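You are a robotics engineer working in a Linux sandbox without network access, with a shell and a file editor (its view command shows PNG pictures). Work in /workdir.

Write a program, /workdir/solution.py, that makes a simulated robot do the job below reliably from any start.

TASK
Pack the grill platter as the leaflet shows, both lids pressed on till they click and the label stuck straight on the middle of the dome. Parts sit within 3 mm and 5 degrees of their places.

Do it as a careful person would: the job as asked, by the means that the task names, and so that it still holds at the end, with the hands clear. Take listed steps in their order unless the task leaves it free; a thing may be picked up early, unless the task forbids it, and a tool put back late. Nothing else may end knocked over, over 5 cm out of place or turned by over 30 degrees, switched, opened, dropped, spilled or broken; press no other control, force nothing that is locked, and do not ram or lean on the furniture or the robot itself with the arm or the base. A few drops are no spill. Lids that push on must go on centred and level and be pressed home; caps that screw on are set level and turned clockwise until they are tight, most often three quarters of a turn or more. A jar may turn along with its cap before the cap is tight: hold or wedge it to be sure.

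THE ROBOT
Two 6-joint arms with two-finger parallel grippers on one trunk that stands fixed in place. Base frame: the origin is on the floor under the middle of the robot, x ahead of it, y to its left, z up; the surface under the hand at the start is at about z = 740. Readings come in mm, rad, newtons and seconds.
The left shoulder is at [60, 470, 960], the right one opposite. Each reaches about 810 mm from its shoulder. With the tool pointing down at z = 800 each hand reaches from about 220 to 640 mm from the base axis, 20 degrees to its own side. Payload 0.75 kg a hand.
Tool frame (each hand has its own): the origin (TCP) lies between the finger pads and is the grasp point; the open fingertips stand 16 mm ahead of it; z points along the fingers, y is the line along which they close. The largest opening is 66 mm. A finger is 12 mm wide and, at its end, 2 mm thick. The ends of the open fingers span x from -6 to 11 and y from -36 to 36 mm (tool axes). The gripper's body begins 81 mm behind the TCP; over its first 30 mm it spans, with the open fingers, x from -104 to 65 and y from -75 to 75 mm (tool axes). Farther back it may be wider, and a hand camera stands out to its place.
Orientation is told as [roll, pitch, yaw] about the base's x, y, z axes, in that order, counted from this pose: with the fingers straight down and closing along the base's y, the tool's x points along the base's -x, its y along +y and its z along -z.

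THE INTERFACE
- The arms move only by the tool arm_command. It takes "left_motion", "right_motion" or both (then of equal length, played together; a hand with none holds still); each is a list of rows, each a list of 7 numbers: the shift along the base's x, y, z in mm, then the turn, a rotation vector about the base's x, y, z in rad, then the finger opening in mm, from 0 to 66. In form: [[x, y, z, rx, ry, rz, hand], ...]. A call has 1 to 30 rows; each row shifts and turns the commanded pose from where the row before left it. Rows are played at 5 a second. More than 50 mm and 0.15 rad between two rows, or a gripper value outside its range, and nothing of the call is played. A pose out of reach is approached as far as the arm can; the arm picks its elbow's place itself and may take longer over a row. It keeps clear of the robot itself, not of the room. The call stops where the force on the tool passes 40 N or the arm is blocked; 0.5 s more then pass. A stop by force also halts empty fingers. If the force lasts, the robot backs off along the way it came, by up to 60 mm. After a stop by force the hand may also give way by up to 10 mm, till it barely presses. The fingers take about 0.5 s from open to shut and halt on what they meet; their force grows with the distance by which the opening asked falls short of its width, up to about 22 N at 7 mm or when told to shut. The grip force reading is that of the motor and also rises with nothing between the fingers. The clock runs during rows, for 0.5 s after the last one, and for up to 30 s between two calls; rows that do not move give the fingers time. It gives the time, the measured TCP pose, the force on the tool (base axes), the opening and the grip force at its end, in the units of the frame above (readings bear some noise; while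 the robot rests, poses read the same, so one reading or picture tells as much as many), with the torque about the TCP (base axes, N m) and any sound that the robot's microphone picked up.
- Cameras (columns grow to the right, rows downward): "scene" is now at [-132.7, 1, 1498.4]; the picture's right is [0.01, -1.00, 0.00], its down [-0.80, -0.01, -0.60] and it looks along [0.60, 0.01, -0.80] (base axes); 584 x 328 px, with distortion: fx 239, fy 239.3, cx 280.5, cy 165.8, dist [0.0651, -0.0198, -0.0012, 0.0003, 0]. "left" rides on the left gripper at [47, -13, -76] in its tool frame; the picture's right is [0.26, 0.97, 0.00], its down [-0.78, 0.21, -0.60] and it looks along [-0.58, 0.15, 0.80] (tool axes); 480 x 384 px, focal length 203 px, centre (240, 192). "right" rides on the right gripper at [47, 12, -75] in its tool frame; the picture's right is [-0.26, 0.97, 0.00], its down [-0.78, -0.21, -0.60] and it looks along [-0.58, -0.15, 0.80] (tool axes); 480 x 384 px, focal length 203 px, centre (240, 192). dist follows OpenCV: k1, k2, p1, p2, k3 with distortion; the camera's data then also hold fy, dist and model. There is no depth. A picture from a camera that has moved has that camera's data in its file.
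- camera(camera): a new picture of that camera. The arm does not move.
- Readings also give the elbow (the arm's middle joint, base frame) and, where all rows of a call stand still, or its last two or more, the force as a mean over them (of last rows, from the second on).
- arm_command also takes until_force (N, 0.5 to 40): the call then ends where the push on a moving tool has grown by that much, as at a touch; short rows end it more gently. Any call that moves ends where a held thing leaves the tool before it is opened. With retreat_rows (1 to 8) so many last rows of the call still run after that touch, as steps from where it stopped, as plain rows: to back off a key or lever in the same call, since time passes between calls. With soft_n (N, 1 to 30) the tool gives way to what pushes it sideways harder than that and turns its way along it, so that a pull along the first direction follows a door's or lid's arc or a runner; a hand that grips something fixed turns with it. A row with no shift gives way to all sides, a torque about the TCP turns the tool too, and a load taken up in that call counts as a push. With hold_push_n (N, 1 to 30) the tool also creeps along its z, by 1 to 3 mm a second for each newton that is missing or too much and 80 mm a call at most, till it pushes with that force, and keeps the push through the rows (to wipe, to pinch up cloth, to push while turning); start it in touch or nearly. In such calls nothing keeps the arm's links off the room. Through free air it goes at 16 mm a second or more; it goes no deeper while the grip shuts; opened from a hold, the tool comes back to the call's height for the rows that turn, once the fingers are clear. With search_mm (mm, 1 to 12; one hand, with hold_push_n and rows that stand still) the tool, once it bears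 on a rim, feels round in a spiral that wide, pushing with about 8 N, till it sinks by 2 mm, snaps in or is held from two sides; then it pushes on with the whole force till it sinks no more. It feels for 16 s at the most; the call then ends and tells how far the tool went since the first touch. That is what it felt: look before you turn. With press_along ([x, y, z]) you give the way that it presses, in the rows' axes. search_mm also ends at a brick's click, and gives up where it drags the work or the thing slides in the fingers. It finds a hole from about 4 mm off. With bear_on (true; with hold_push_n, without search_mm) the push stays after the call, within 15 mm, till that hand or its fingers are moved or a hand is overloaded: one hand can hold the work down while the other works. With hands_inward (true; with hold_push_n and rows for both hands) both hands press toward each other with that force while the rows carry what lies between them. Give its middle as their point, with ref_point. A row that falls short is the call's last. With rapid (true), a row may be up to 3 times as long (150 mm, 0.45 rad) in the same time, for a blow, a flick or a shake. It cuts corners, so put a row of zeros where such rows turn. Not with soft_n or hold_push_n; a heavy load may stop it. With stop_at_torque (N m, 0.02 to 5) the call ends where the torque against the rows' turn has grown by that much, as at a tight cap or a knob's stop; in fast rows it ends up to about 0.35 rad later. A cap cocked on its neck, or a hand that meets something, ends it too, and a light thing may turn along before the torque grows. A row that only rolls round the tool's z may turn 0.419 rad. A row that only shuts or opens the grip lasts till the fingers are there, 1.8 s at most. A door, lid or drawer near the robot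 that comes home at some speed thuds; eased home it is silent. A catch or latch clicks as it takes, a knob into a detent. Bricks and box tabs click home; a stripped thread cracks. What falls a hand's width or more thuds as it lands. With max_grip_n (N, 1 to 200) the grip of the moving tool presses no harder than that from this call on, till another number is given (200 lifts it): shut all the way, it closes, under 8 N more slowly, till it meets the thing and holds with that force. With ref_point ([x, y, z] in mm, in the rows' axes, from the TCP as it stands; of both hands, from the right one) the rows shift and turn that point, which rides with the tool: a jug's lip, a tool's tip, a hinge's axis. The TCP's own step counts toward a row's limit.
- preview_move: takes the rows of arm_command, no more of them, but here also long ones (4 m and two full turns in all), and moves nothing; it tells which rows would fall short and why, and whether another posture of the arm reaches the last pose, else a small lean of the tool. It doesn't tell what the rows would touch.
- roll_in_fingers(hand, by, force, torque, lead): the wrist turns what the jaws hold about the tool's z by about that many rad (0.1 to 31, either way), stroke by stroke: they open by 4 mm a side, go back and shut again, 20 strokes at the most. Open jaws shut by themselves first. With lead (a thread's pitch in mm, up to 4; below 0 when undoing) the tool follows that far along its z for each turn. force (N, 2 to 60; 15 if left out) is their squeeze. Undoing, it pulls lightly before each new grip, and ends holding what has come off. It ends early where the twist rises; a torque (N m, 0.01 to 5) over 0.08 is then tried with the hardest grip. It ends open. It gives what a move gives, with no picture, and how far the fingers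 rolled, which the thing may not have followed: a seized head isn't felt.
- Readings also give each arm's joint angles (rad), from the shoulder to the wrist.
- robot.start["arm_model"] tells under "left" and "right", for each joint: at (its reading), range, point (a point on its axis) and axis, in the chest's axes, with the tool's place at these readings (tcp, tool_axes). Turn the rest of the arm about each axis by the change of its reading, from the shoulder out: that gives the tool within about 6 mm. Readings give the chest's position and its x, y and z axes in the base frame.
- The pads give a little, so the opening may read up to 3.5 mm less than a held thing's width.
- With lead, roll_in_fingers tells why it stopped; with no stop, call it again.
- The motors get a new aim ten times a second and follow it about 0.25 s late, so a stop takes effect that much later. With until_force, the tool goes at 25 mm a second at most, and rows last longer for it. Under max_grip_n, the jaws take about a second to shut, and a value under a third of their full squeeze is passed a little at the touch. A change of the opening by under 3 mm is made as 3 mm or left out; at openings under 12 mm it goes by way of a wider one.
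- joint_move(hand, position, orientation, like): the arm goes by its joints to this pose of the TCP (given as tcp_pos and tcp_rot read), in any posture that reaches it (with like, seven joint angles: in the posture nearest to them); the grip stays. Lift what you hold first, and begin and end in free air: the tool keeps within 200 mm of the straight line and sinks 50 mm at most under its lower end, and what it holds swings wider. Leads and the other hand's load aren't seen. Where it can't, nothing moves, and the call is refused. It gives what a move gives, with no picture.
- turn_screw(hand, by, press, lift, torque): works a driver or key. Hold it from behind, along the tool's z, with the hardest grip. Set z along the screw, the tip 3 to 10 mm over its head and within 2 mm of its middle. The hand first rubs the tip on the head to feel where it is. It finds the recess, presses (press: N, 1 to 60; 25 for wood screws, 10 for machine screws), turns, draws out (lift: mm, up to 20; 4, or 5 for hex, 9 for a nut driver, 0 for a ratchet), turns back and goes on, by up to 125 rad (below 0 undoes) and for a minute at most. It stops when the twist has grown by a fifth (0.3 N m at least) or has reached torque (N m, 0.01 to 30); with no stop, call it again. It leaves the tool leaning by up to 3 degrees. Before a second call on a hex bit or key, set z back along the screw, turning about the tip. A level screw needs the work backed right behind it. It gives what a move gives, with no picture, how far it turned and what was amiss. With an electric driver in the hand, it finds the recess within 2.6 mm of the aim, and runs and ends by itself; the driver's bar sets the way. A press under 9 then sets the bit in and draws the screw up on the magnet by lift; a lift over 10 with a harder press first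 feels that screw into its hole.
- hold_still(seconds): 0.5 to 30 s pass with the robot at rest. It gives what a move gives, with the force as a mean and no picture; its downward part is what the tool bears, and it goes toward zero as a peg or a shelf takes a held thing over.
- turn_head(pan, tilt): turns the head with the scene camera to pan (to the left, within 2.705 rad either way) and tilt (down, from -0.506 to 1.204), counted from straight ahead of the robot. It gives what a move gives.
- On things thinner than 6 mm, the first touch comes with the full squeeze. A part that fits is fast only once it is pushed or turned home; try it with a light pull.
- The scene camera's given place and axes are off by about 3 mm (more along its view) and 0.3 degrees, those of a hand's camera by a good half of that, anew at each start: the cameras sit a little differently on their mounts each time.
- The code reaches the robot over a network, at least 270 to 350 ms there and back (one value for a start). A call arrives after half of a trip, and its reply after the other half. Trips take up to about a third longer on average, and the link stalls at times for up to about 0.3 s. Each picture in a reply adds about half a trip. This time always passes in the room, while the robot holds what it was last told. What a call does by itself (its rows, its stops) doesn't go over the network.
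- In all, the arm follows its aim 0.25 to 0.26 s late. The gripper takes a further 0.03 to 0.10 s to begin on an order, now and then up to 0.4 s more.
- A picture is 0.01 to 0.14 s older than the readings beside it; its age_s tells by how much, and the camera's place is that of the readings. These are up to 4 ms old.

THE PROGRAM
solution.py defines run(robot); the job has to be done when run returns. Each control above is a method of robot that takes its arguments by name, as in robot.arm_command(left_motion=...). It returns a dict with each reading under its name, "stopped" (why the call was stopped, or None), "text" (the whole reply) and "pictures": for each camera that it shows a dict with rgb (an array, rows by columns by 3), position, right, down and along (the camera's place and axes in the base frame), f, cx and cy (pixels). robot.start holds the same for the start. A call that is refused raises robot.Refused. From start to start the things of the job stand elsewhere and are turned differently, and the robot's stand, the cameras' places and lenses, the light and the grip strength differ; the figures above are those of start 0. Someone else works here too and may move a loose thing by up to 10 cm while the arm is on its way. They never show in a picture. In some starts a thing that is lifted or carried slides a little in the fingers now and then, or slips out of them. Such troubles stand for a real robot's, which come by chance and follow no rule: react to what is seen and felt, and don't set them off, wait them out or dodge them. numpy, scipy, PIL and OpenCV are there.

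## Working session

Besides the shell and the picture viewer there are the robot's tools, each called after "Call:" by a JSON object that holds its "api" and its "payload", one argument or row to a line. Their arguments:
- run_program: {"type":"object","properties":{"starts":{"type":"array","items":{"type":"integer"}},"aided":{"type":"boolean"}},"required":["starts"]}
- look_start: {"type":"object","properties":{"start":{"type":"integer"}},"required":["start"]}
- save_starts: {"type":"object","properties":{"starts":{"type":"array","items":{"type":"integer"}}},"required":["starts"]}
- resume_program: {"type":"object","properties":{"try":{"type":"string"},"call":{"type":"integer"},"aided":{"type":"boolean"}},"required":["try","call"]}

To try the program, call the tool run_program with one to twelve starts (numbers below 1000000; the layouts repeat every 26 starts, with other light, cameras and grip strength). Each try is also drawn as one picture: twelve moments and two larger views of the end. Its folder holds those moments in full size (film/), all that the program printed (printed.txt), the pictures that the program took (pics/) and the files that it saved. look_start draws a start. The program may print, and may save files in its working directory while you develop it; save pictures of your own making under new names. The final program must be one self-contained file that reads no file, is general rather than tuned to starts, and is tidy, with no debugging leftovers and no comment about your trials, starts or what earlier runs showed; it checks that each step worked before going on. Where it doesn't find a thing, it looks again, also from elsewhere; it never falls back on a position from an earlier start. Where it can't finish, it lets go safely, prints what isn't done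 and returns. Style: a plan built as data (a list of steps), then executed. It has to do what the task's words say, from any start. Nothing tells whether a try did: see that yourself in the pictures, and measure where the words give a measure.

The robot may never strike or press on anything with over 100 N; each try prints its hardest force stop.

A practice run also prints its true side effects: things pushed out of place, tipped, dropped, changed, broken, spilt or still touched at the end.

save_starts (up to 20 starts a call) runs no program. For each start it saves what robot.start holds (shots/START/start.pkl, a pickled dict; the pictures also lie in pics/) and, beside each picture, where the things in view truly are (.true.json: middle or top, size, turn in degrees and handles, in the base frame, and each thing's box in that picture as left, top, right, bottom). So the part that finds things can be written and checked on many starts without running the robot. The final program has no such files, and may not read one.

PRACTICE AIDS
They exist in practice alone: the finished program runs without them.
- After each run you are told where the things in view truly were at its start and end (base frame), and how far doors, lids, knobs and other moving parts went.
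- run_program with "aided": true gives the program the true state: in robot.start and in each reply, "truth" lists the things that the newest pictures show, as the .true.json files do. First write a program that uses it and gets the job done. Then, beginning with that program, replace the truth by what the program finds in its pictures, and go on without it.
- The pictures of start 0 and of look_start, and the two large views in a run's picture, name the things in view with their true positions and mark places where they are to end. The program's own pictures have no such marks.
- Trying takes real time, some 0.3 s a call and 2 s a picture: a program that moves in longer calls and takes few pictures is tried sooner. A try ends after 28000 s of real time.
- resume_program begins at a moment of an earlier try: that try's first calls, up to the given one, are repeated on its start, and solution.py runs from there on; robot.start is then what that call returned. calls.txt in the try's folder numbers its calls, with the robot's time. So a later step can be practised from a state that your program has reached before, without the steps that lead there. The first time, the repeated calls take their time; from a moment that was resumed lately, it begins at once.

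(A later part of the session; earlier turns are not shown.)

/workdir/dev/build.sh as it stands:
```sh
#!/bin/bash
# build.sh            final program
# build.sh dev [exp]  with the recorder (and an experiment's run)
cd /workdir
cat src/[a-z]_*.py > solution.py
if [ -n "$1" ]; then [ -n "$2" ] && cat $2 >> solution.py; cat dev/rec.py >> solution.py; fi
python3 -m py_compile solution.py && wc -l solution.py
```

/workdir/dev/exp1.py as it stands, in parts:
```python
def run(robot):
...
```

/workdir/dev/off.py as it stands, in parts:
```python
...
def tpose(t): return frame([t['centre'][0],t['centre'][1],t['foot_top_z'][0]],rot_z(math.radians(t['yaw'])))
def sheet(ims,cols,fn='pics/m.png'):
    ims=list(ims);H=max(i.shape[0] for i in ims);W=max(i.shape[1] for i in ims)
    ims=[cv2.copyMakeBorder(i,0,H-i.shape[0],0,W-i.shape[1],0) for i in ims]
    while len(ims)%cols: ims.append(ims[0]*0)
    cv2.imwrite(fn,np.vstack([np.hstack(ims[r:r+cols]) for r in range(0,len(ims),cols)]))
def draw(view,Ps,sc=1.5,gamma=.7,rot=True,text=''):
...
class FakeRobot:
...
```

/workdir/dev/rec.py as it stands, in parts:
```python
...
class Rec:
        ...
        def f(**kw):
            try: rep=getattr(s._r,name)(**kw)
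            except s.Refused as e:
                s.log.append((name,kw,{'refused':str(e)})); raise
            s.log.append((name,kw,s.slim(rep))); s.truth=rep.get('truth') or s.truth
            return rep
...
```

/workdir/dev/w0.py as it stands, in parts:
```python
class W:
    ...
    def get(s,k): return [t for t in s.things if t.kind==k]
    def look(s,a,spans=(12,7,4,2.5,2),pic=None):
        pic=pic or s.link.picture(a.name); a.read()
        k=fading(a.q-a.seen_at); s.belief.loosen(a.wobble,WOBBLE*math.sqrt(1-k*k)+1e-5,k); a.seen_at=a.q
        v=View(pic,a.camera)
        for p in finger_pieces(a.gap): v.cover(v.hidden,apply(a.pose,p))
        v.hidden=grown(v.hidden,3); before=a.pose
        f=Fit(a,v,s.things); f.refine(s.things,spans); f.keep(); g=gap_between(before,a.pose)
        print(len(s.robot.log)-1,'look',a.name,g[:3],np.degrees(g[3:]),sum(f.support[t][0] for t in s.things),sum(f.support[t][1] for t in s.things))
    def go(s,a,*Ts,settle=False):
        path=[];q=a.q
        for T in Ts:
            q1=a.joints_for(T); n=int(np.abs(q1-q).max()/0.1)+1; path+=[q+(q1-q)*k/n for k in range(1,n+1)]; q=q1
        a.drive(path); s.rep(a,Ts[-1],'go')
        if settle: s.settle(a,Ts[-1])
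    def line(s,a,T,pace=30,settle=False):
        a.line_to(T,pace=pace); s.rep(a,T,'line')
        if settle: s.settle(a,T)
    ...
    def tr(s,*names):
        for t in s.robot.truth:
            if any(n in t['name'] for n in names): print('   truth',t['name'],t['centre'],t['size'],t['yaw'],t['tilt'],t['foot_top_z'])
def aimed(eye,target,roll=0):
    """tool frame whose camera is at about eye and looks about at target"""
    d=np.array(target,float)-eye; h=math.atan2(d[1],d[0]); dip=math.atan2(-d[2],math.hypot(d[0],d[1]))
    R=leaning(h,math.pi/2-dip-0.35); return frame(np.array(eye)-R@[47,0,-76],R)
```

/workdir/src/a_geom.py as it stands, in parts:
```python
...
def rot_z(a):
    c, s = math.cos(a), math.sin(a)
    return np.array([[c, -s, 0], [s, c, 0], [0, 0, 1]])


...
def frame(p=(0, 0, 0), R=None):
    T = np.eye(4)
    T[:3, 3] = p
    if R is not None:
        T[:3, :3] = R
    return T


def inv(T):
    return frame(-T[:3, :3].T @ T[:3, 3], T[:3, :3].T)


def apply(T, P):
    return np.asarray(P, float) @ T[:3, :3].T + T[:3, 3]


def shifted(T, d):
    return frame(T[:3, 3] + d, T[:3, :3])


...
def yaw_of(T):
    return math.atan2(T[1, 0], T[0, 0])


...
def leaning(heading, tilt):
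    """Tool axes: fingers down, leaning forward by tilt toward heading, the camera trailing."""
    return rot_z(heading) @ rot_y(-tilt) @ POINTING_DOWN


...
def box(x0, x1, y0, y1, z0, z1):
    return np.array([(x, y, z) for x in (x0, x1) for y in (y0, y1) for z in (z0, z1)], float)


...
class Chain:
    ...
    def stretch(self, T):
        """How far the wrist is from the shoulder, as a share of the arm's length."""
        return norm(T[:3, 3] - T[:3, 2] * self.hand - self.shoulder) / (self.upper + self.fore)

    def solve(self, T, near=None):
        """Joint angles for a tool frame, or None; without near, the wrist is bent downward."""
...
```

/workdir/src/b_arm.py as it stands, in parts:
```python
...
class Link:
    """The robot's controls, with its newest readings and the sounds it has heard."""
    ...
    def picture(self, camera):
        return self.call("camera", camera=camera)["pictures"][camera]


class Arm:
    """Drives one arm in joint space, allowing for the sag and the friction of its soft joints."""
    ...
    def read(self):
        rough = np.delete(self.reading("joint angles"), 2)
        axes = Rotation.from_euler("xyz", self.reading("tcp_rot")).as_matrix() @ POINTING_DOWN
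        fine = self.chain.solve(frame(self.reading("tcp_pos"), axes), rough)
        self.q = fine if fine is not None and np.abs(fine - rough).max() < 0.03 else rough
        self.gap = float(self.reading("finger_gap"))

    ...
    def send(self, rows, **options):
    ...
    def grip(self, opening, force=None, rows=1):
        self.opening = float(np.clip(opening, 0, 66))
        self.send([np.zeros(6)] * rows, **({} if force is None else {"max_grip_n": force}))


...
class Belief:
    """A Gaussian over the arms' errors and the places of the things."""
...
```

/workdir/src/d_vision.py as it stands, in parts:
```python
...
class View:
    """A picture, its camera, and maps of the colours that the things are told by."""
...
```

View /workdir/pics/m.png

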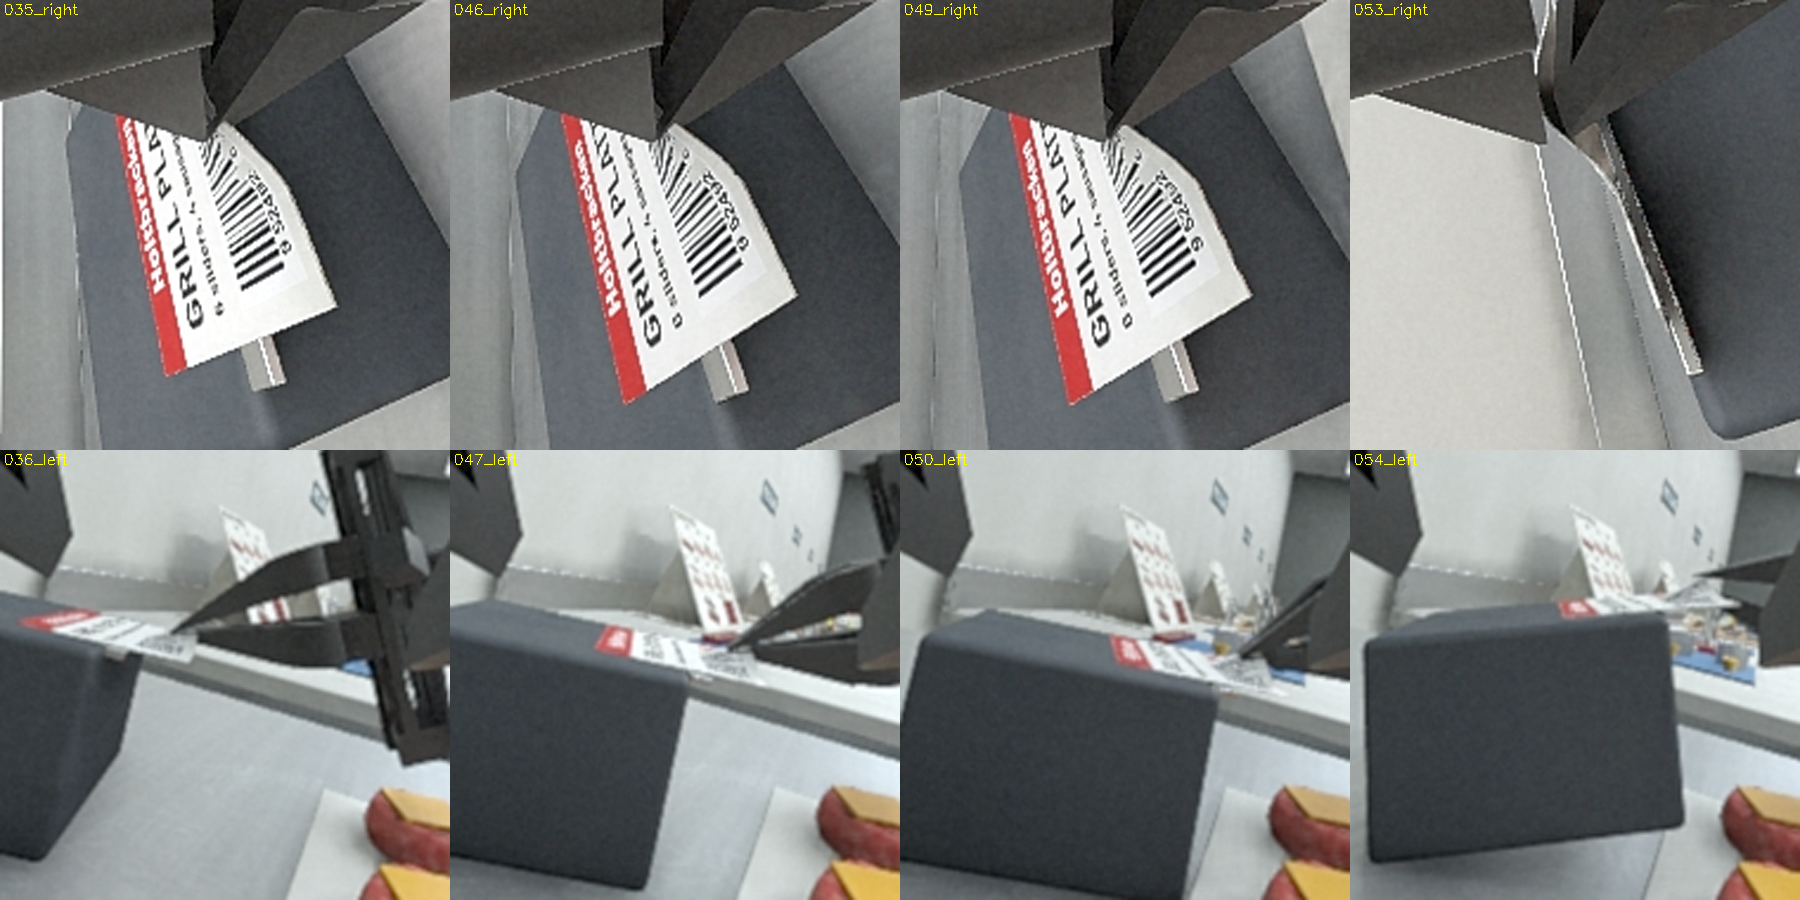

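View /workdir/runs/009_start0/film.png

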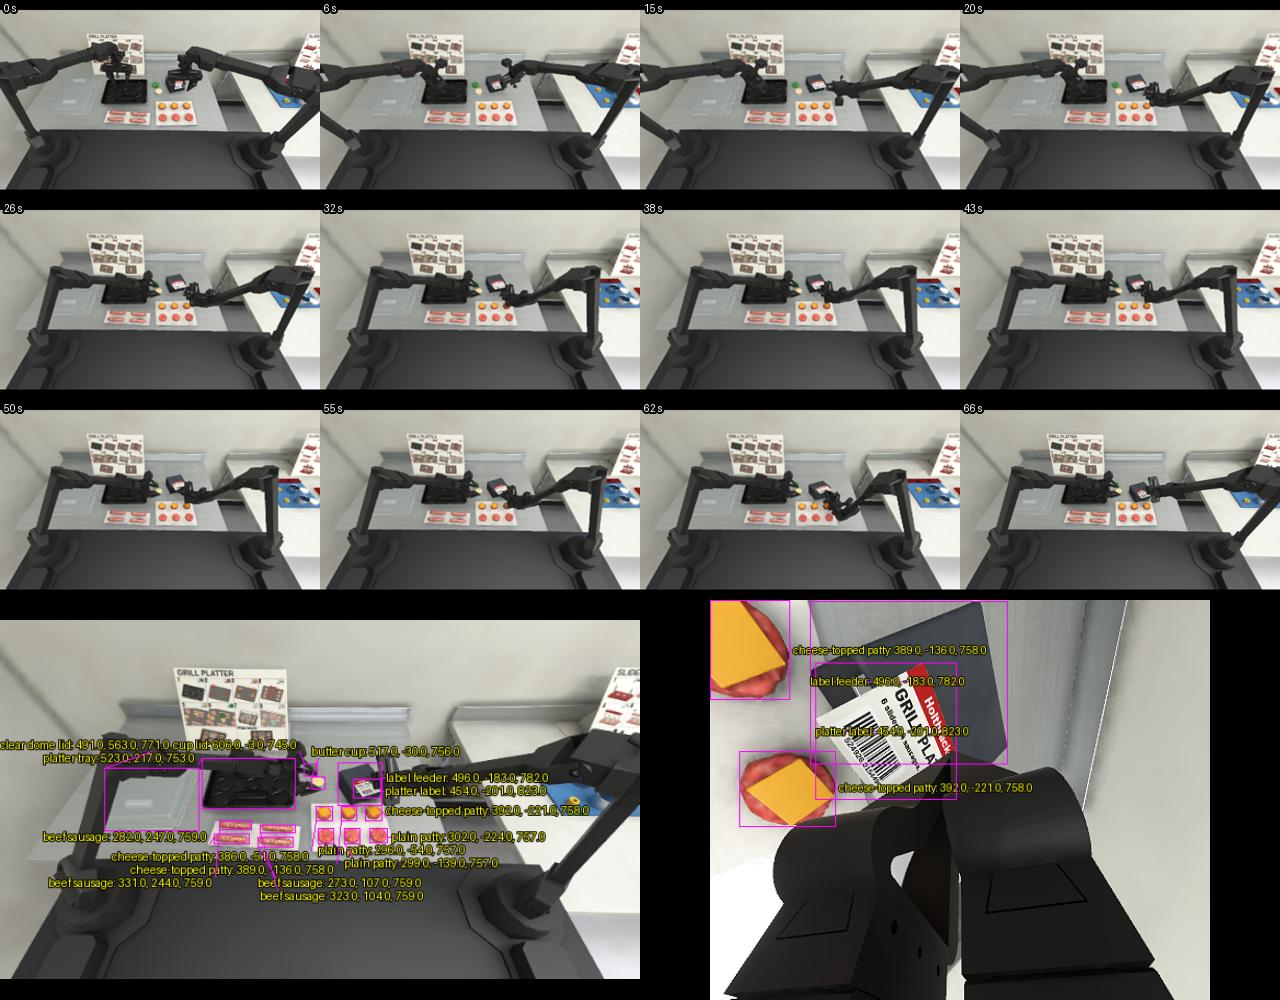

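```bash
cd /workdir && cat >> dev/off.py <<'EOF'
class Replay:
    """Feeds a logged run back to the program."""
    class Refused(Exception): pass
    class End(BaseException): pass
    def __init__(s,folder,stop=None):
        s.log=[]; s.full=pickle.load(open(folder+'/log.pkl','rb')); s.files=sorted(glob.glob(folder+'/pics/*.png')); s.stop=stop
        s.n={c:[f for f in s.files if f.endswith(c+'.png')] for c in('scene','left','right')}
        s.start=s.next('start'); s.truth=s.start.get('truth')
    def next(s,name):
        if len(s.log)>=len(s.full) or (s.stop and len(s.log)>s.stop): raise s.End()
        n,kw,rep=s.full[len(s.log)]
        if n!=name: print('replay diverged at',len(s.log),n,name); raise s.End()
        s.log.append((n,kw,rep))
        if 'refused' in rep: raise s.Refused(rep['refused'])
        rep=dict(rep); rep['pictures']={c:dict(p,rgb=cv2.imread(s.n[c].pop(0))[...,::-1].copy()) for c,p in rep['pictures'].items()}
        s.truth=rep.get('truth') or getattr(s,'truth',None)
        return rep
    def __getattr__(s,name):
        if name=='truth': raise AttributeError
        return lambda **kw: s.next(name)
def wire(B,n=20):
    return np.vstack([B[i]+(B[j]-B[i])*np.linspace(0,1,n)[:,None] for i in range(8) for j in range(i) if bin(i^j).count('1')==1])
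EOF
cat > dev/t7.py <<'EOF'
exec(open('dev/off.py').read()); exec(open('dev/w0.py').read()); exec(open('dev/exp1.py').read())
ims=[]; W0=W
class W(W0):
    def __init__(s,r):
        global w; w=s; W0.__init__(s,r); p0=s.link.picture
        def pic(c):
            p=p0(c)
            if c=='right' and len(r.log)>20:
                a=s.right; v=View(p,a.camera); TL=s.T['label']
                tip=apply(a.pose,[[x,k*a.gap/2,16] for x in np.linspace(-3,9,20) for k in(1,-1)])
                print('tip in label',apply(inv(TL),tip[[0,1,-2,-1]]))
                ims.append(draw(v,[(tip,(0,0,255)),(wire(apply(TL,box(-42.5,42.5,-35,35,0,0)),60),(255,0,255)),(wire(apply(TL,box(-50,50,-11,-3,-3,0)),60),(0,255,0))],sc=4)[600:1500,600:1300])
            return p
        s.link.picture=pic
try: run(Replay('runs/009_start0',29))
except Replay.End: pass
sheet(ims,2)
EOF
python3 dev/t7.py | tail -12
```

```text
 [  4.1 -27.0 -11.5]
 [ -8.0 -16.8  10.3]
 [ -7.9 -27.0 -11.5]]
   truth platter label [540.0, -171.0, 815.0] [85.0, 70.0, 0.0] -73.0 0 [815.0, 816.0]
   truth label feeder [586.0, -157.0, 777.0] [120.0, 118.0, 75.0] -73.0 0 [740.0, 815.0]
27 shut right [ -0.5  -2.5  -3.2] [ -0.3   0.3   0.2] F [-12.3  -8.6  10.3] gap 0.3
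tip in label [[  3.8 -19.7   3.4]
 [  3.8 -19.8   3.1]
 [ -8.2 -19.6   3.4]
 [ -8.2 -19.8   3.2]]
   truth platter label [540.0, -171.0, 820.0] [85.0, 70.0, 0.0] -73.0 0 [815.0, 825.0]
   truth label feeder [586.0, -157.0, 777.0] [120.0, 118.0, 75.0] -73.0 0 [740.0, 815.0]
```

View /workdir/pics/m.png

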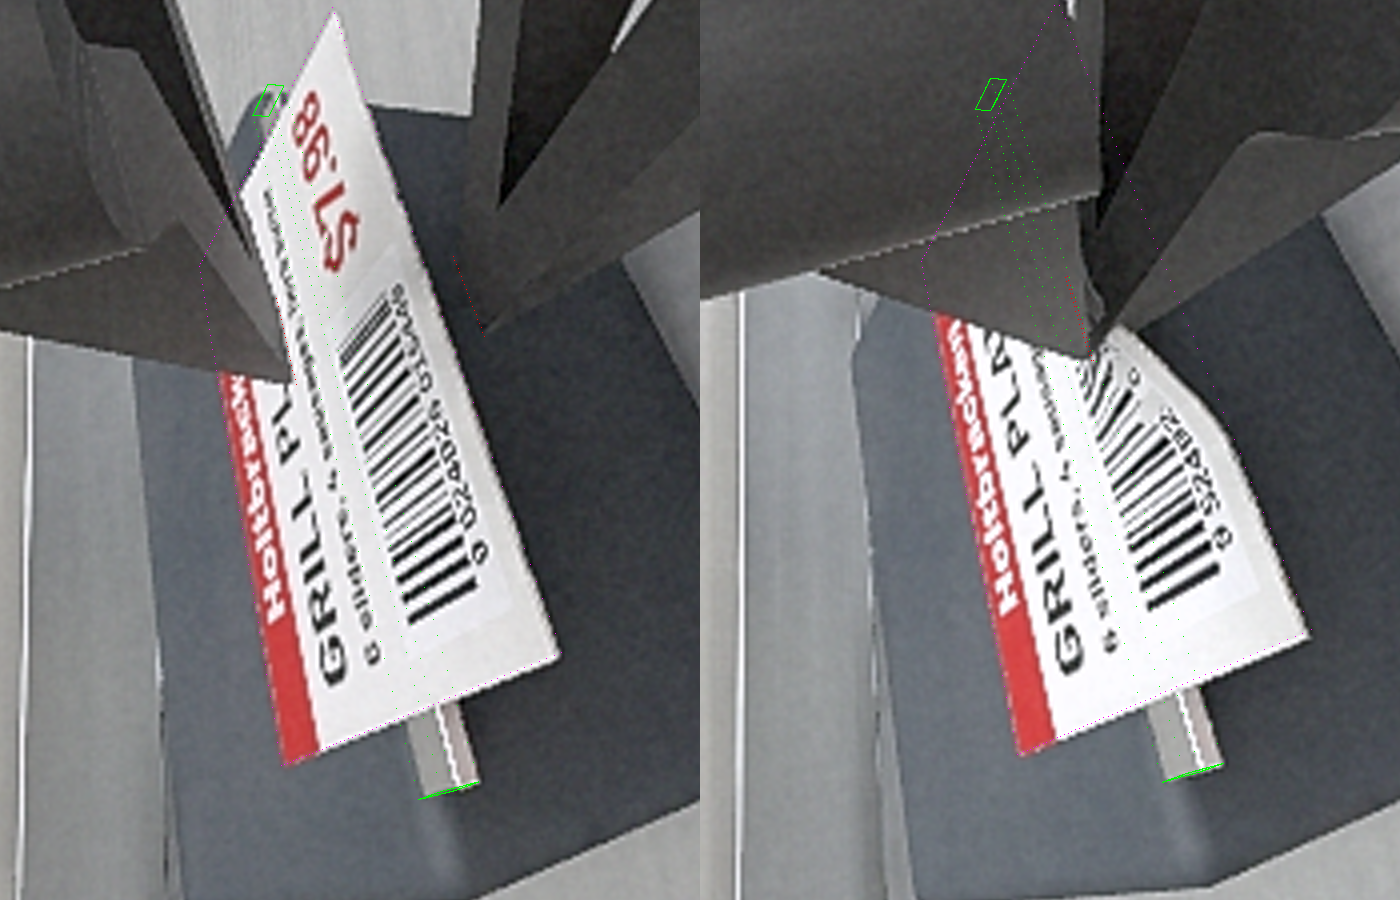

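```bash
cd /workdir && cat > dev/exp2.py <<'EOF'
def run(robot):
    w=W(robot); L,R=w.left,w.right; TL=w.T['label']; h=yaw_of(TL)+math.pi/2
    w.go(L,frame([380,200,950],leaning(-0.6,0.3))); w.look(L)
    w.go(R,frame(apply(TL,[0,-90,90]),leaning(0.5,0.3))); w.look(R)
    def side(pitch): return leaning(h,math.pi/2-math.radians(pitch))@rot_z(-math.pi/2)
    assert side(20)[2,1]<0 or True
    def tip(y,z,pitch): Rg=side(pitch); return frame(apply(TL,[0,y,z])-Rg@[3,0,16],Rg)
    print(side(20))
    R.grip(24)
    w.go(R,tip(-90,40,20)); w.look(R)
    w.go(L,aimed(apply(TL,[-240,30,50]),apply(TL,[0,0,-20]))); w.look(L)
    w.line(R,tip(-50,3,20),settle=True); w.look(R)
    w.line(R,tip(-24,2,20),pace=8,settle=True); w.link.picture('right'); w.link.picture('left'); w.tr('label')
    R.grip(0,rows=3); w.rep(R,R.pose,'shut'); w.link.picture('right'); w.link.picture('left'); w.tr('label')
    for y,z,p in ((-22,8,30),(-17,14,45),(-8,20,60),(2,27,70),(15,38,70),(25,52,70),(30,70,70),(30,90,60)):
        w.line(R,tip(y,z,p),pace=5); w.link.picture('right'); w.link.picture('left'); w.tr('label')
    print(w.link.readings['text'])
EOF
cat dev/w0.py dev/exp2.py > /tmp/e.py && dev/build.sh dev /tmp/e.py
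```

```text
791 solution.py
```

Call:
{"api": "run_program", "payload": {
  "starts": [0],
  "aided": true
}}

```text
start 0: the program ran to its end; ended at 72 s after 49 calls; force stops 0; side effects: none; picture: runs/010_start0/film.png
truly, at the start (base frame, mm): platter tray middle [523.0, 217.0, 753.0], turned -88.0 degrees; plain patty middle [299.0, -54.0, 757.0], turned -88.0 degrees; cheese-topped patty middle [389.0, -51.0, 758.0], turned -88.0 degrees; plain patty middle [302.0, -139.0, 757.0], turned -88.0 degrees; cheese-topped patty middle [392.0, -136.0, 758.0], turned -88.0 degrees; plain patty middle [305.0, -224.0, 757.0], turned -88.0 degrees; cheese-topped patty middle [394.0, -221.0, 758.0], turned -88.0 degrees; beef sausage middle [282.0, 247.0, 759.0], turned -94.0 degrees; beef sausage middle [273.0, 107.0, 759.0], turned -94.0 degrees; beef sausage middle [331.0, 244.0, 759.0], turned -94.0 degrees; beef sausage middle [323.0, 104.0, 759.0], turned -94.0 degrees; butter cup middle [517.0, -30.0, 756.0], turned -73.0 degrees; platter label middle [540.0, -171.0, 815.0], turned -73.0 degrees; cup lid middle [606.0, -3.0, 745.0], turned -76.0 degrees; clear dome lid middle [491.0, 563.0, 771.0], turned 1.0 degrees; sausage board middle [302.0, 176.0, 744.0], turned -94.0 degrees
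truly, at the end (base frame, mm): platter tray middle [523.0, 217.0, 753.0], turned -88.0 degrees; plain patty middle [299.0, -54.0, 757.0], turned -88.0 degrees; cheese-topped patty middle [389.0, -51.0, 758.0], turned -88.0 degrees; plain patty middle [302.0, -139.0, 757.0], turned -88.0 degrees; cheese-topped patty middle [392.0, -136.0, 758.0], turned -88.0 degrees; plain patty middle [305.0, -224.0, 757.0], turned -88.0 degrees; cheese-topped patty middle [394.0, -221.0, 758.0], turned -88.0 degrees; beef sausage middle [282.0, 247.0, 759.0], turned -94.0 degrees; beef sausage middle [273.0, 107.0, 759.0], turned -94.0 degrees; beef sausage middle [331.0, 244.0, 759.0], turned -94.0 degrees; beef sausage middle [323.0, 104.0, 759.0], turned -94.0 degrees; butter cup middle [517.0, -30.0, 756.0], turned -73.0 degrees; platter label middle [534.0, -176.0, 815.0], turned -73.0 degrees; cup lid middle [606.0, -3.0, 745.0], turned -76.0 degrees; clear dome lid middle [491.0, 563.0, 771.0], turned 1.0 degrees; label feeder middle [579.0, -161.0, 777.0], turned -73.0 degrees
5.0, 70.0, 0.0] -73.0 0 [815.0, 827.0]
   truth label feeder [586.0, -157.0, 777.0] [120.0, 118.0, 75.0] -73.0 0 [740.0, 815.0]
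31 line right [  3.3  -1.3   4.0] [  0.1  -0.3  -0.1] F [ -8.5  -2.4  -3.1] gap 0.3
   truth platter label [540.0, -171.0, 824.0] [85.0, 70.0, 0.0] -73.0 0 [815.0, 833.0]
   truth label feeder [586.0, -157.0, 777.0] [120.0, 118.0, 75.0] -73.0 0 [740.0, 815.0]
34 line right [  8.0  -0.3   8.4] [  0.4  -1.4  -0.0] F [-15.6  -6.4  -1.6] gap 0.3
   truth platter label [540.0, -171.0, 826.0] [85.0, 70.0, 0.0] -73.0 0 [815.0, 836.0]
   truth label feeder [586.0, -157.0, 777.0] [120.0, 118.0, 75.0] -73.0 0 [740.0, 815.0]
37 line right [  7.0  -0.0   7.1] [  0.3  -1.4  -0.1] F [-19.9  -6.4  -0.2] gap 0.3
   truth platter label [548.0, -169.0, 835.0] [85.0, 70.0, 0.0] -73.0 5 [821.0, 849.0]
   truth label feeder [590.0, -156.0, 783.0] [120.0, 118.0, 75.0] -73.0 5 [740.0, 825.0]
40 line right [  1.4   0.1   1.0] [  0.2  -0.1  -0.2] F [-14.4  -3.7  -1.9] gap 0.3
   truth platter label [565.0, -164.0, 850.0] [85.0, 70.0, 0.0] -73.0 17 [833.0, 868.0]
   truth label feeder [599.0, -154.0, 793.0] [120.0, 118.0, 75.0] -73.0 17 [740.0, 845.0]
43 line right [ -0.6   1.8   5.6] [  0.2  -0.4   0.1] F [-13.1  -4.0  -4.4] gap 0.3
   truth platter label [575.0, -161.0, 857.0] [85.0, 70.0, 0.0] -73.0 22 [837.0, 877.0]
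   truth label feeder [604.0, -152.0, 797.0] [120.0, 118.0, 75.0] -73.0 22 [740.0, 854.0]
46 line right [ -2.6   4.8   6.3] [  0.9  -0.3   0.3] F [ -4.5  -3.2 -11.5] gap 0.3
   truth platter label [583.0, -160.0, 864.0] [85.0, 70.0, 0.0] -73.0 30 [841.0, 887.0]
   truth label feeder [605.0, -154.0, 802.0] [120.0, 118.0, 75.0] -73.0 30 [740.0, 864.0]
Traceback (most recent call last):
  File "solution.py", line 789, in run
    try: _run(r)
         ~~~~^^^
  File "solution.py", line 765, in run
    w.line(R,tip(y,z,p),pace=5); w.link.picture('right'); w.link.picture('left'); w.tr('label')
    ~~~~~~^^^^^^^^^^^^^^^^^^^^^
  File "solution.py", line 737, in line
    a.line_to(T,pace=pace); s.rep(a,T,'line')
    ~~~~~~~~~^^^^^^^^^^^^^
  File "solution.py", line 322, in line_to
    self.drive(path, pace * 1.5 if pace < 30 else 45, rest)
    ~~~~~~~~~~^^^^^^^^^^^^^^^^^^^^^^^^^^^^^^^^^^^^^^^^^^^^^
  File "solution.py", line 306, in drive
    raise Trouble(f"the {self.name} arm was stopped: {stop}")
<run_path>.Trouble: the right arm was stopped: stopped in row 11 (right hand): the held thing left the tool; the commanded pose is now the measured one
```

```bash
cd /workdir && D=$(ls -d runs/* | tail -1); grep -v "^left_\|^right_\|^chest" $D/printed.txt | head -70; cat > dev/crop.py <<'EOF'
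import sys,cv2,numpy as np
# crop.py cols x y w h scale files...
cols,x,y,w,h=map(int,sys.argv[1:6]); sc=float(sys.argv[6]); ims=[]
for f in sys.argv[7:]:
    i=cv2.imread(f)
    if 'scene' not in f: i=i[::-1,::-1]
    i=(255*(i/255.)**.75).astype(np.uint8); i=cv2.resize(i[y:y+h,x:x+w],None,fx=sc,fy=sc,interpolation=cv2.INTER_CUBIC if sc>=1 else cv2.INTER_AREA); cv2.putText(i,f.split('/')[-1][:-4],(3,14),0,.5,(0,255,255)); ims.append(i)
while len(ims)%cols: ims.append(ims[0]*0)
cv2.imwrite('pics/m.png',np.vstack([np.hstack(ims[r:r+cols]) for r in range(0,len(ims),cols)]))
EOF
python3 dev/crop.py 5 120 130 240 240 1.4 $(ls $D/pics/*_left.png | tail -10) $(ls $D/pics/*_right.png | tail -10)
```

```text
0 look left [  0.9   0.7   0.3] [ -0.5   0.4  -4.0] 728 818
0 look right [ -1.9   9.8   1.0] [  1.8  -2.4   2.5] 508 513
1 go left [ -0.7   2.0   1.3] [ -0.4   0.1   0.2] F [  4.6  -4.0   0.8] gap 66.0
2 look left [ -1.3  -0.7  -0.2] [ -0.3  -0.2  -0.1] 1164 1241
3 go right [ -0.7   1.0   2.4] [  0.4  -0.0   0.3] F [  0.6   1.6   3.3] gap 66.0
4 look right [ -1.4  -3.5  -1.3] [ -0.3   0.0   0.3] 229 231
[[  0.3  -0.3   0.9]
 [ -1.0  -0.1   0.3]
 [ -0.0  -0.9  -0.3]]
6 go right [  0.3   0.2  -1.3] [  0.4   0.5   0.1] F [  1.6   1.6   1.1] gap 24.1
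7 look right [ -1.9   0.4  -0.5] [  0.1   0.2  -0.1] 189 195
8 go left [ -1.3  -3.0   3.2] [ -0.4   0.3  -0.3] F [ -6.1   4.8   1.4] gap 66.0
9 look left [ -1.8  -1.4  -0.1] [ -0.2   0.1  -0.5] 329 363
10 line right [  0.4   2.3   0.5] [  0.2  -0.1  -0.4] F [ -4.0  -3.4   2.0] gap 24.1
15 settle5 right [ -0.6  -1.4  -0.2] [ -0.1   0.0  -0.2] F [  2.6   2.6  -4.8] gap 24.1
16 look right [  0.3  -1.1  -1.7] [ -0.3  -0.3  -0.2] 366 461
17 line right [  0.9  -0.6  -0.6] [ -0.0   0.2  -0.1] F [ -3.3  -2.2   1.6] gap 24.1
22 settle5 right [  0.5  -1.3  -1.0] [  0.0  -0.1  -0.3] F [  3.5   3.2  -5.1] gap 24.1
   truth platter label [540.0, -171.0, 815.0] [85.0, 70.0, 0.0] -73.0 0 [815.0, 816.0]
   truth label feeder [586.0, -157.0, 777.0] [120.0, 118.0, 75.0] -73.0 0 [740.0, 815.0]
25 shut right [  0.0   0.0   0.0] [  0.0   0.0   0.0] F [  6.3   4.8   0.1] gap 0.3
   truth platter label [540.0, -171.0, 819.0] [85.0, 70.0, 0.0] -73.0 0 [815.0, 824.0]
   truth label feeder [586.0, -157.0, 777.0] [120.0, 118.0, 75.0] -73.0 0 [740.0, 815.0]
28 line right [  1.5  -0.9   1.6] [ -0.2  -0.1  -0.1] F [ -5.6  -0.4  -0.5] gap 0.3
   truth platter label [540.0, -171.0, 821.0] [85.0, 70.0, 0.0] -73.0 0 [815.0, 827.0]
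   truth label feeder [586.0, -157.0, 777.0] [120.0, 118.0, 75.0] -73.0 0 [740.0, 815.0]
31 line right [  3.3  -1.3   4.0] [  0.1  -0.3  -0.1] F [ -8.5  -2.4  -3.1] gap 0.3
   truth platter label [540.0, -171.0, 824.0] [85.0, 70.0, 0.0] -73.0 0 [815.0, 833.0]
   truth label feeder [586.0, -157.0, 777.0] [120.0, 118.0, 75.0] -73.0 0 [740.0, 815.0]
34 line right [  8.0  -0.3   8.4] [  0.4  -1.4  -0.0] F [-15.6  -6.4  -1.6] gap 0.3
   truth platter label [540.0, -171.0, 826.0] [85.0, 70.0, 0.0] -73.0 0 [815.0, 836.0]
   truth label feeder [586.0, -157.0, 777.0] [120.0, 118.0, 75.0] -73.0 0 [740.0, 815.0]
37 line right [  7.0  -0.0   7.1] [  0.3  -1.4  -0.1] F [-19.9  -6.4  -0.2] gap 0.3
   truth platter label [548.0, -169.0, 835.0] [85.0, 70.0, 0.0] -73.0 5 [821.0, 849.0]
   truth label feeder [590.0, -156.0, 783.0] [120.0, 118.0, 75.0] -73.0 5 [740.0, 825.0]
40 line right [  1.4   0.1   1.0] [  0.2  -0.1  -0.2] F [-14.4  -3.7  -1.9] gap 0.3
   truth platter label [565.0, -164.0, 850.0] [85.0, 70.0, 0.0] -73.0 17 [833.0, 868.0]
   truth label feeder [599.0, -154.0, 793.0] [120.0, 118.0, 75.0] -73.0 17 [740.0, 845.0]
43 line right [ -0.6   1.8   5.6] [  0.2  -0.4   0.1] F [-13.1  -4.0  -4.4] gap 0.3
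   truth platter label [575.0, -161.0, 857.0] [85.0, 70.0, 0.0] -73.0 22 [837.0, 877.0]
   truth label feeder [604.0, -152.0, 797.0] [120.0, 118.0, 75.0] -73.0 22 [740.0, 854.0]
46 line right [ -2.6   4.8   6.3] [  0.9  -0.3   0.3] F [ -4.5  -3.2 -11.5] gap 0.3
   truth platter label [583.0, -160.0, 864.0] [85.0, 70.0, 0.0] -73.0 30 [841.0, 887.0]
   truth label feeder [605.0, -154.0, 802.0] [120.0, 118.0, 75.0] -73.0 30 [740.0, 864.0]
Traceback (most recent call last):
  File "solution.py", line 789, in run
    try: _run(r)
         ~~~~^^^
  File "solution.py", line 765, in run
    w.line(R,tip(y,z,p),pace=5); w.link.picture('right'); w.link.picture('left'); w.tr('label')
    ~~~~~~^^^^^^^^^^^^^^^^^^^^^
  File "solution.py", line 737, in line
    a.line_to(T,pace=pace); s.rep(a,T,'line')
    ~~~~~~~~~^^^^^^^^^^^^^
  File "solution.py", line 322, in line_to
    self.drive(path, pace * 1.5 if pace < 30 else 45, rest)
    ~~~~~~~~~~^^^^^^^^^^^^^^^^^^^^^^^^^^^^^^^^^^^^^^^^^^^^^
  File "solution.py", line 306, in drive
    raise Trouble(f"the {self.name} arm was stopped: {stop}")
<run_path>.Trouble: the right arm was stopped: stopped in row 11 (right hand): the held thing left the tool; the commanded pose is now the measured one
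```

View /workdir/pics/m.png

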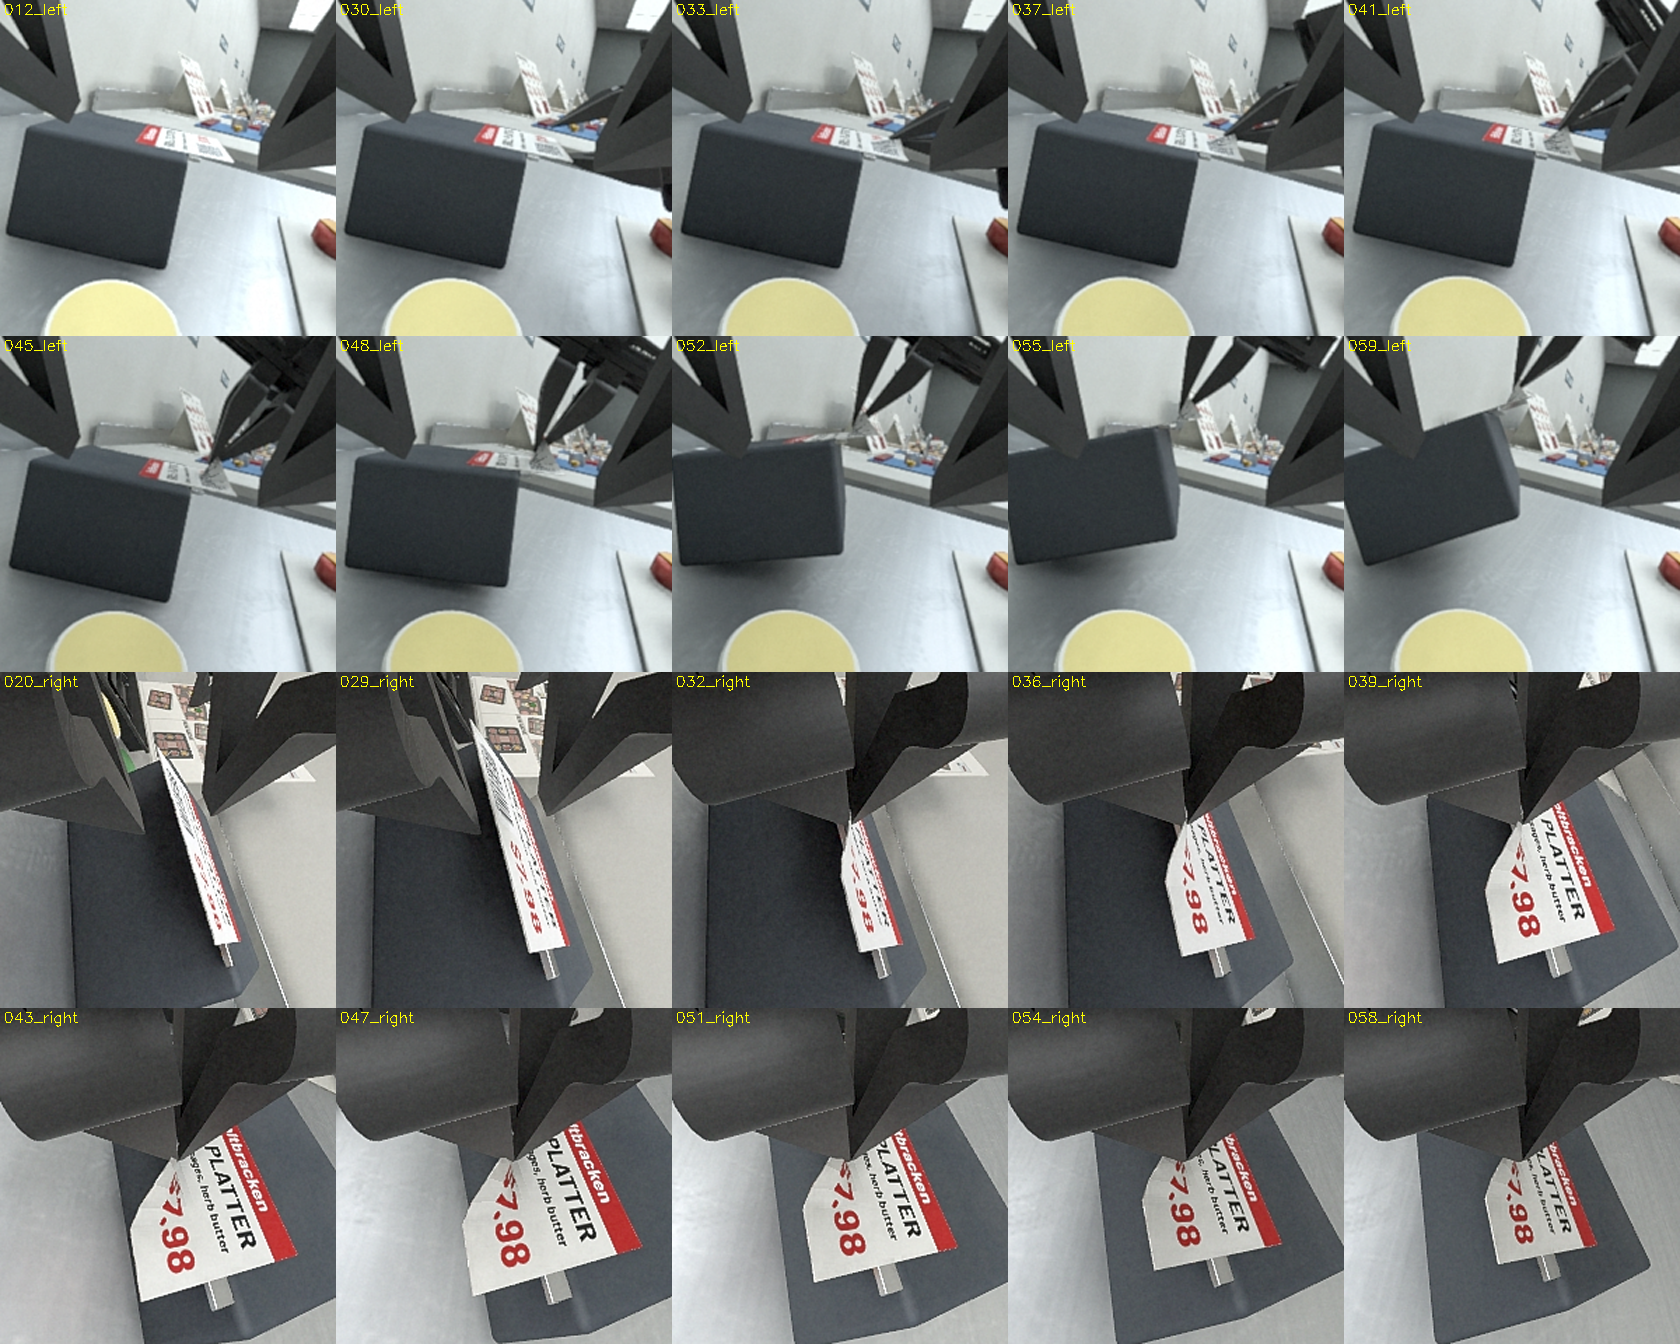

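```bash
cd /workdir && cat > dev/exp3.py <<'EOF'
def run(robot):
    w=W(robot); L,R=w.left,w.right; TL=w.T['label']; h=yaw_of(TL)+math.pi/2
    w.go(L,frame([380,200,950],leaning(-0.6,0.3))); w.look(L)
    w.go(R,frame(apply(TL,[0,-90,90]),leaning(0.5,0.3))); w.look(R)
    def side(pitch): return leaning(h,math.pi/2-math.radians(pitch))@rot_z(math.pi/2)
    def tip(y,z,pitch,x=0): Rg=side(pitch); return frame(apply(TL,[x,y,z])-Rg@[3,0,16],Rg)
    R.grip(20)
    w.go(R,tip(-90,40,20)); w.look(R)
    Rl=leaning(-0.85,math.radians(72))
    def ltip(z): return frame(apply(TL,[-45,50,z])-Rl@[9,0,16],Rl)
    w.go(L,shifted(ltip(70),[-50,50,0])); w.look(L); L.grip(20)
    w.line(L,ltip(10),settle=True); w.line(L,ltip(-25),pace=5)
    w.line(R,tip(-50,3,15),settle=True); w.look(R)
    w.line(R,tip(-19,1,15),pace=8,settle=True); w.link.picture('right'); w.link.picture('left'); w.tr('label')
    R.grip(0,rows=3); w.rep(R,R.pose,'shut'); w.link.picture('right'); w.link.picture('left'); w.tr('label')
    for k in range(12):
        R.send([np.r_[TL[:3,:3]@[0,-1.5,4],0,0,0]]+[np.zeros(6)]); w.rep(R,tip(-19,1,15),'pull'); w.link.picture('right'); w.tr('label')
    print(w.link.readings['text'])
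EOF
cat dev/w0.py dev/exp3.py > /tmp/e.py && dev/build.sh dev /tmp/e.py
```

```text
792 solution.py
```

Call:
{"api": "run_program", "payload": {
  "starts": [0],
  "aided": true
}}

```text
start 0: the program ran to its end; ended at 29 s after 10 calls; force stops 0; side effects: none; picture: runs/011_start0/film.png
truly, at the start (base frame, mm): platter tray middle [523.0, 217.0, 753.0], turned -88.0 degrees; plain patty middle [299.0, -54.0, 757.0], turned -88.0 degrees; cheese-topped patty middle [389.0, -51.0, 758.0], turned -88.0 degrees; plain patty middle [302.0, -139.0, 757.0], turned -88.0 degrees; cheese-topped patty middle [392.0, -136.0, 758.0], turned -88.0 degrees; plain patty middle [305.0, -224.0, 757.0], turned -88.0 degrees; cheese-topped patty middle [394.0, -221.0, 758.0], turned -88.0 degrees; beef sausage middle [282.0, 247.0, 759.0], turned -94.0 degrees; beef sausage middle [273.0, 107.0, 759.0], turned -94.0 degrees; beef sausage middle [331.0, 244.0, 759.0], turned -94.0 degrees; beef sausage middle [323.0, 104.0, 759.0], turned -94.0 degrees; butter cup middle [517.0, -30.0, 756.0], turned -73.0 degrees; platter label middle [540.0, -171.0, 815.0], turned -73.0 degrees; cup lid middle [606.0, -3.0, 745.0], turned -76.0 degrees; clear dome lid middle [491.0, 563.0, 771.0], turned 1.0 degrees; sausage board middle [302.0, 176.0, 744.0], turned -94.0 degrees
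truly, at the end (base frame, mm): platter tray middle [523.0, 217.0, 753.0], turned -88.0 degrees; plain patty middle [299.0, -54.0, 757.0], turned -88.0 degrees; cheese-topped patty middle [389.0, -51.0, 758.0], turned -88.0 degrees; plain patty middle [302.0, -139.0, 757.0], turned -88.0 degrees; cheese-topped patty middle [392.0, -136.0, 758.0], turned -88.0 degrees; plain patty middle [305.0, -224.0, 757.0], turned -88.0 degrees; cheese-topped patty middle [394.0, -221.0, 758.0], turned -88.0 degrees; beef sausage middle [282.0, 247.0, 759.0], turned -94.0 degrees; beef sausage middle [273.0, 107.0, 759.0], turned -94.0 degrees; beef sausage middle [331.0, 244.0, 759.0], turned -94.0 degrees; beef sausage middle [323.0, 104.0, 759.0], turned -94.0 degrees; butter cup middle [517.0, -30.0, 756.0], turned -73.0 degrees; platter label middle [540.0, -171.0, 815.0], turned -73.0 degrees; cup lid middle [606.0, -3.0, 745.0], turned -76.0 degrees; clear dome lid middle [491.0, 563.0, 771.0], turned 1.0 degrees; patty board middle [347.0, -137.0, 744.0], turned -88.0 degrees
0 look left [  0.9   0.7   0.3] [ -0.5   0.4  -4.0] 728 818
0 look right [ -1.9   9.8   1.0] [  1.8  -2.4   2.5] 508 513
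1 go left [ -0.7   1.4   1.2] [ -0.3  -0.0  -0.0] F [  4.6  -4.0   0.8] gap 66.0
2 look left [ -1.5  -0.9  -0.6] [ -0.3  -0.2  -0.2] 1158 1244
3 go right [ -0.3   0.4   3.0] [  0.3   0.2   0.2] F [  0.9   1.1   2.3] gap 66.0
4 look right [ -1.2  -3.5  -0.9] [ -0.2   0.0   0.2] 230 233
7 go right [  0.4  -0.7   0.2] [  0.2  -0.5  -0.4] F [  1.3   1.1   2.8] gap 20.2
8 look right [ -1.7  -0.6  -2.7] [ -0.2   0.1   0.0] 165 170
Traceback (most recent call last):
  File "solution.py", line 790, in run
    try: _run(r)
         ~~~~^^^
  File "solution.py", line 760, in run
    w.go(L,shifted(ltip(70),[-50,50,0])); w.look(L); L.grip(20)
    ~~~~^^^^^^^^^^^^^^^^^^^^^^^^^^^^^^^^
  File "solution.py", line 734, in go
    a.drive(path); s.rep(a,Ts[-1],'go')
    ~~~~~~~^^^^^^
  File "solution.py", line 306, in drive
    raise Trouble(f"the {self.name} arm was stopped: {stop}")
<run_path>.Trouble: the left arm was stopped: out of reach
```

```bash
cd /workdir && D=$(ls -d runs/* | tail -1); grep -v "^left_\|^right_\|^chest" $D/printed.txt | tail -n +7| sed 's/\[85.0, 70.0, 0.0\]//; s/\[120.0, 118.0, 75.0\]//' | head -70; python3 dev/crop.py 5 120 130 240 240 1.2 $(ls $D/pics/*_left.png | tail -1) $(ls $D/pics/*_right.png | tail -14)
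```

```text
7 go right [  0.4  -0.7   0.2] [  0.2  -0.5  -0.4] F [  1.3   1.1   2.8] gap 20.2
8 look right [ -1.7  -0.6  -2.7] [ -0.2   0.1   0.0] 165 170
Traceback (most recent call last):
  File "solution.py", line 790, in run
    try: _run(r)
         ~~~~^^^
  File "solution.py", line 760, in run
    w.go(L,shifted(ltip(70),[-50,50,0])); w.look(L); L.grip(20)
    ~~~~^^^^^^^^^^^^^^^^^^^^^^^^^^^^^^^^
  File "solution.py", line 734, in go
    a.drive(path); s.rep(a,Ts[-1],'go')
    ~~~~~~~^^^^^^
  File "solution.py", line 306, in drive
    raise Trouble(f"the {self.name} arm was stopped: {stop}")
<run_path>.Trouble: the left arm was stopped: out of reach
```

View /workdir/pics/m.png

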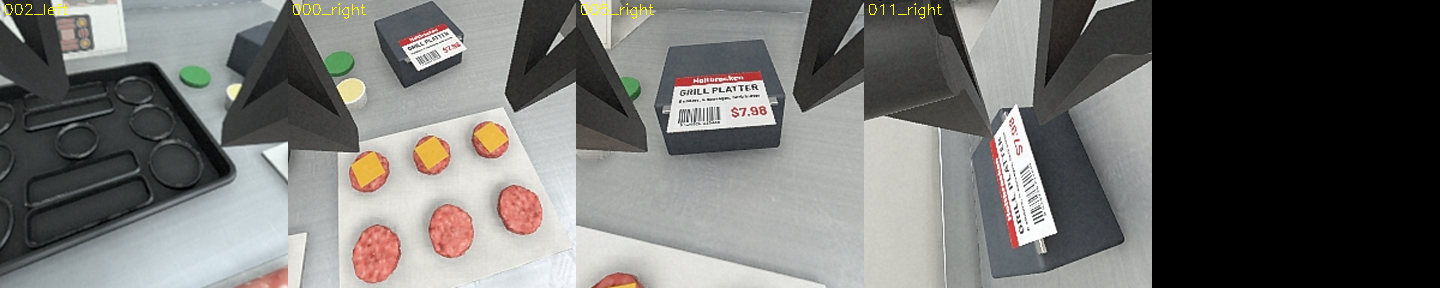

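```bash
cd /workdir && python3 - <<'EOF'
exec(open('dev/off.py').read())
L=pickle.load(open('runs/011_start0/log.pkl','rb'))
print(L[-1][2]['text']); print(len(L[-1][1]['left_motion'])); print(L[-2][0],L[-3][2]['left_joint angles'])
link=Link(FakeRobot(Replay('runs/011_start0').start)); a=Arm(link,'left',Belief())
TL=tpose([t for t in L[0][2]['truth'] if 'label' in t['name']][0])
Rl=leaning(-0.85,math.radians(72)); T=shifted(frame(apply(TL,[-45,50,70])-Rl@[9,0,16],Rl),[-50,50,0])
print(np.degrees(a.chain.solve(T)),a.chain.stretch(T)*100,np.degrees(a.chain.limits).T)
EOF
```

```text
t: 28.9
left_tcp_pos: [515.3, -52.6, 906.9]
left_tcp_rot: [-0.155, -1.264, -0.66]
left_contact_force: [-5.8, 6.4, 0.9]
left_moment: [-0.15, -0.08, 0.03]
left_finger_gap: 66.0
left_gripper_force: 0.0
left_joint angles: [0.866, 0.775, 0.0, 1.381, -2.993, 0.284, 3.061]
left_elbow: [224.0, 278.3, 1132.0]
left hand out of reach, approached as far as the arm can: row 2 (row 2: joint 6 at its end (1 is at the shoulder); short by 9.0 mm and 0.035 rad)
right_tcp_pos: [452.3, -210.5, 866.9]
right_tcp_rot: [1.269, 0.021, -1.316]
right_contact_force: [0.3, -0.2, 2.0]
right_moment: [0.01, 0.06, -0.02]
right_finger_gap: 20.2
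right_gripper_force: 0.0
right_joint angles: [0.789, 0.447, 0.0, 2.311, -2.508, 0.946, -1.784]
right_elbow: [189.0, -340.2, 1205.0]
left joints allow a turn about the tool's z of: [6.109, 0.0]
chest position: [0.2, -0.0, 959.9]
chest axes: [[1.0, 0.0, 0.0], [0.0, 1.0, 0.0], [0.0, 0.0, 1.0]]
head pan, tilt: [0.014, 0.922]
3Traceback (most recent call last):
  File "<stdin>", line 3, in <module>
KeyError: 'left_joint angles'
```

```bash
cd /workdir && sed -i 's/q1=a.joints_for(T);/q1=a.joints_for(T,q if near else None);/; s/def go(s,a,\*Ts,settle=False)/def go(s,a,*Ts,settle=False,near=False)/' dev/w0.py && sed -i 's/w.go(L,shifted(ltip(70),\[-50,50,0\]))/w.go(L,shifted(ltip(70),[-50,50,0]),near=True)/' dev/exp3.py && cat dev/w0.py dev/exp3.py > /tmp/e.py && dev/build.sh dev /tmp/e.py
```

```text
792 solution.py
```

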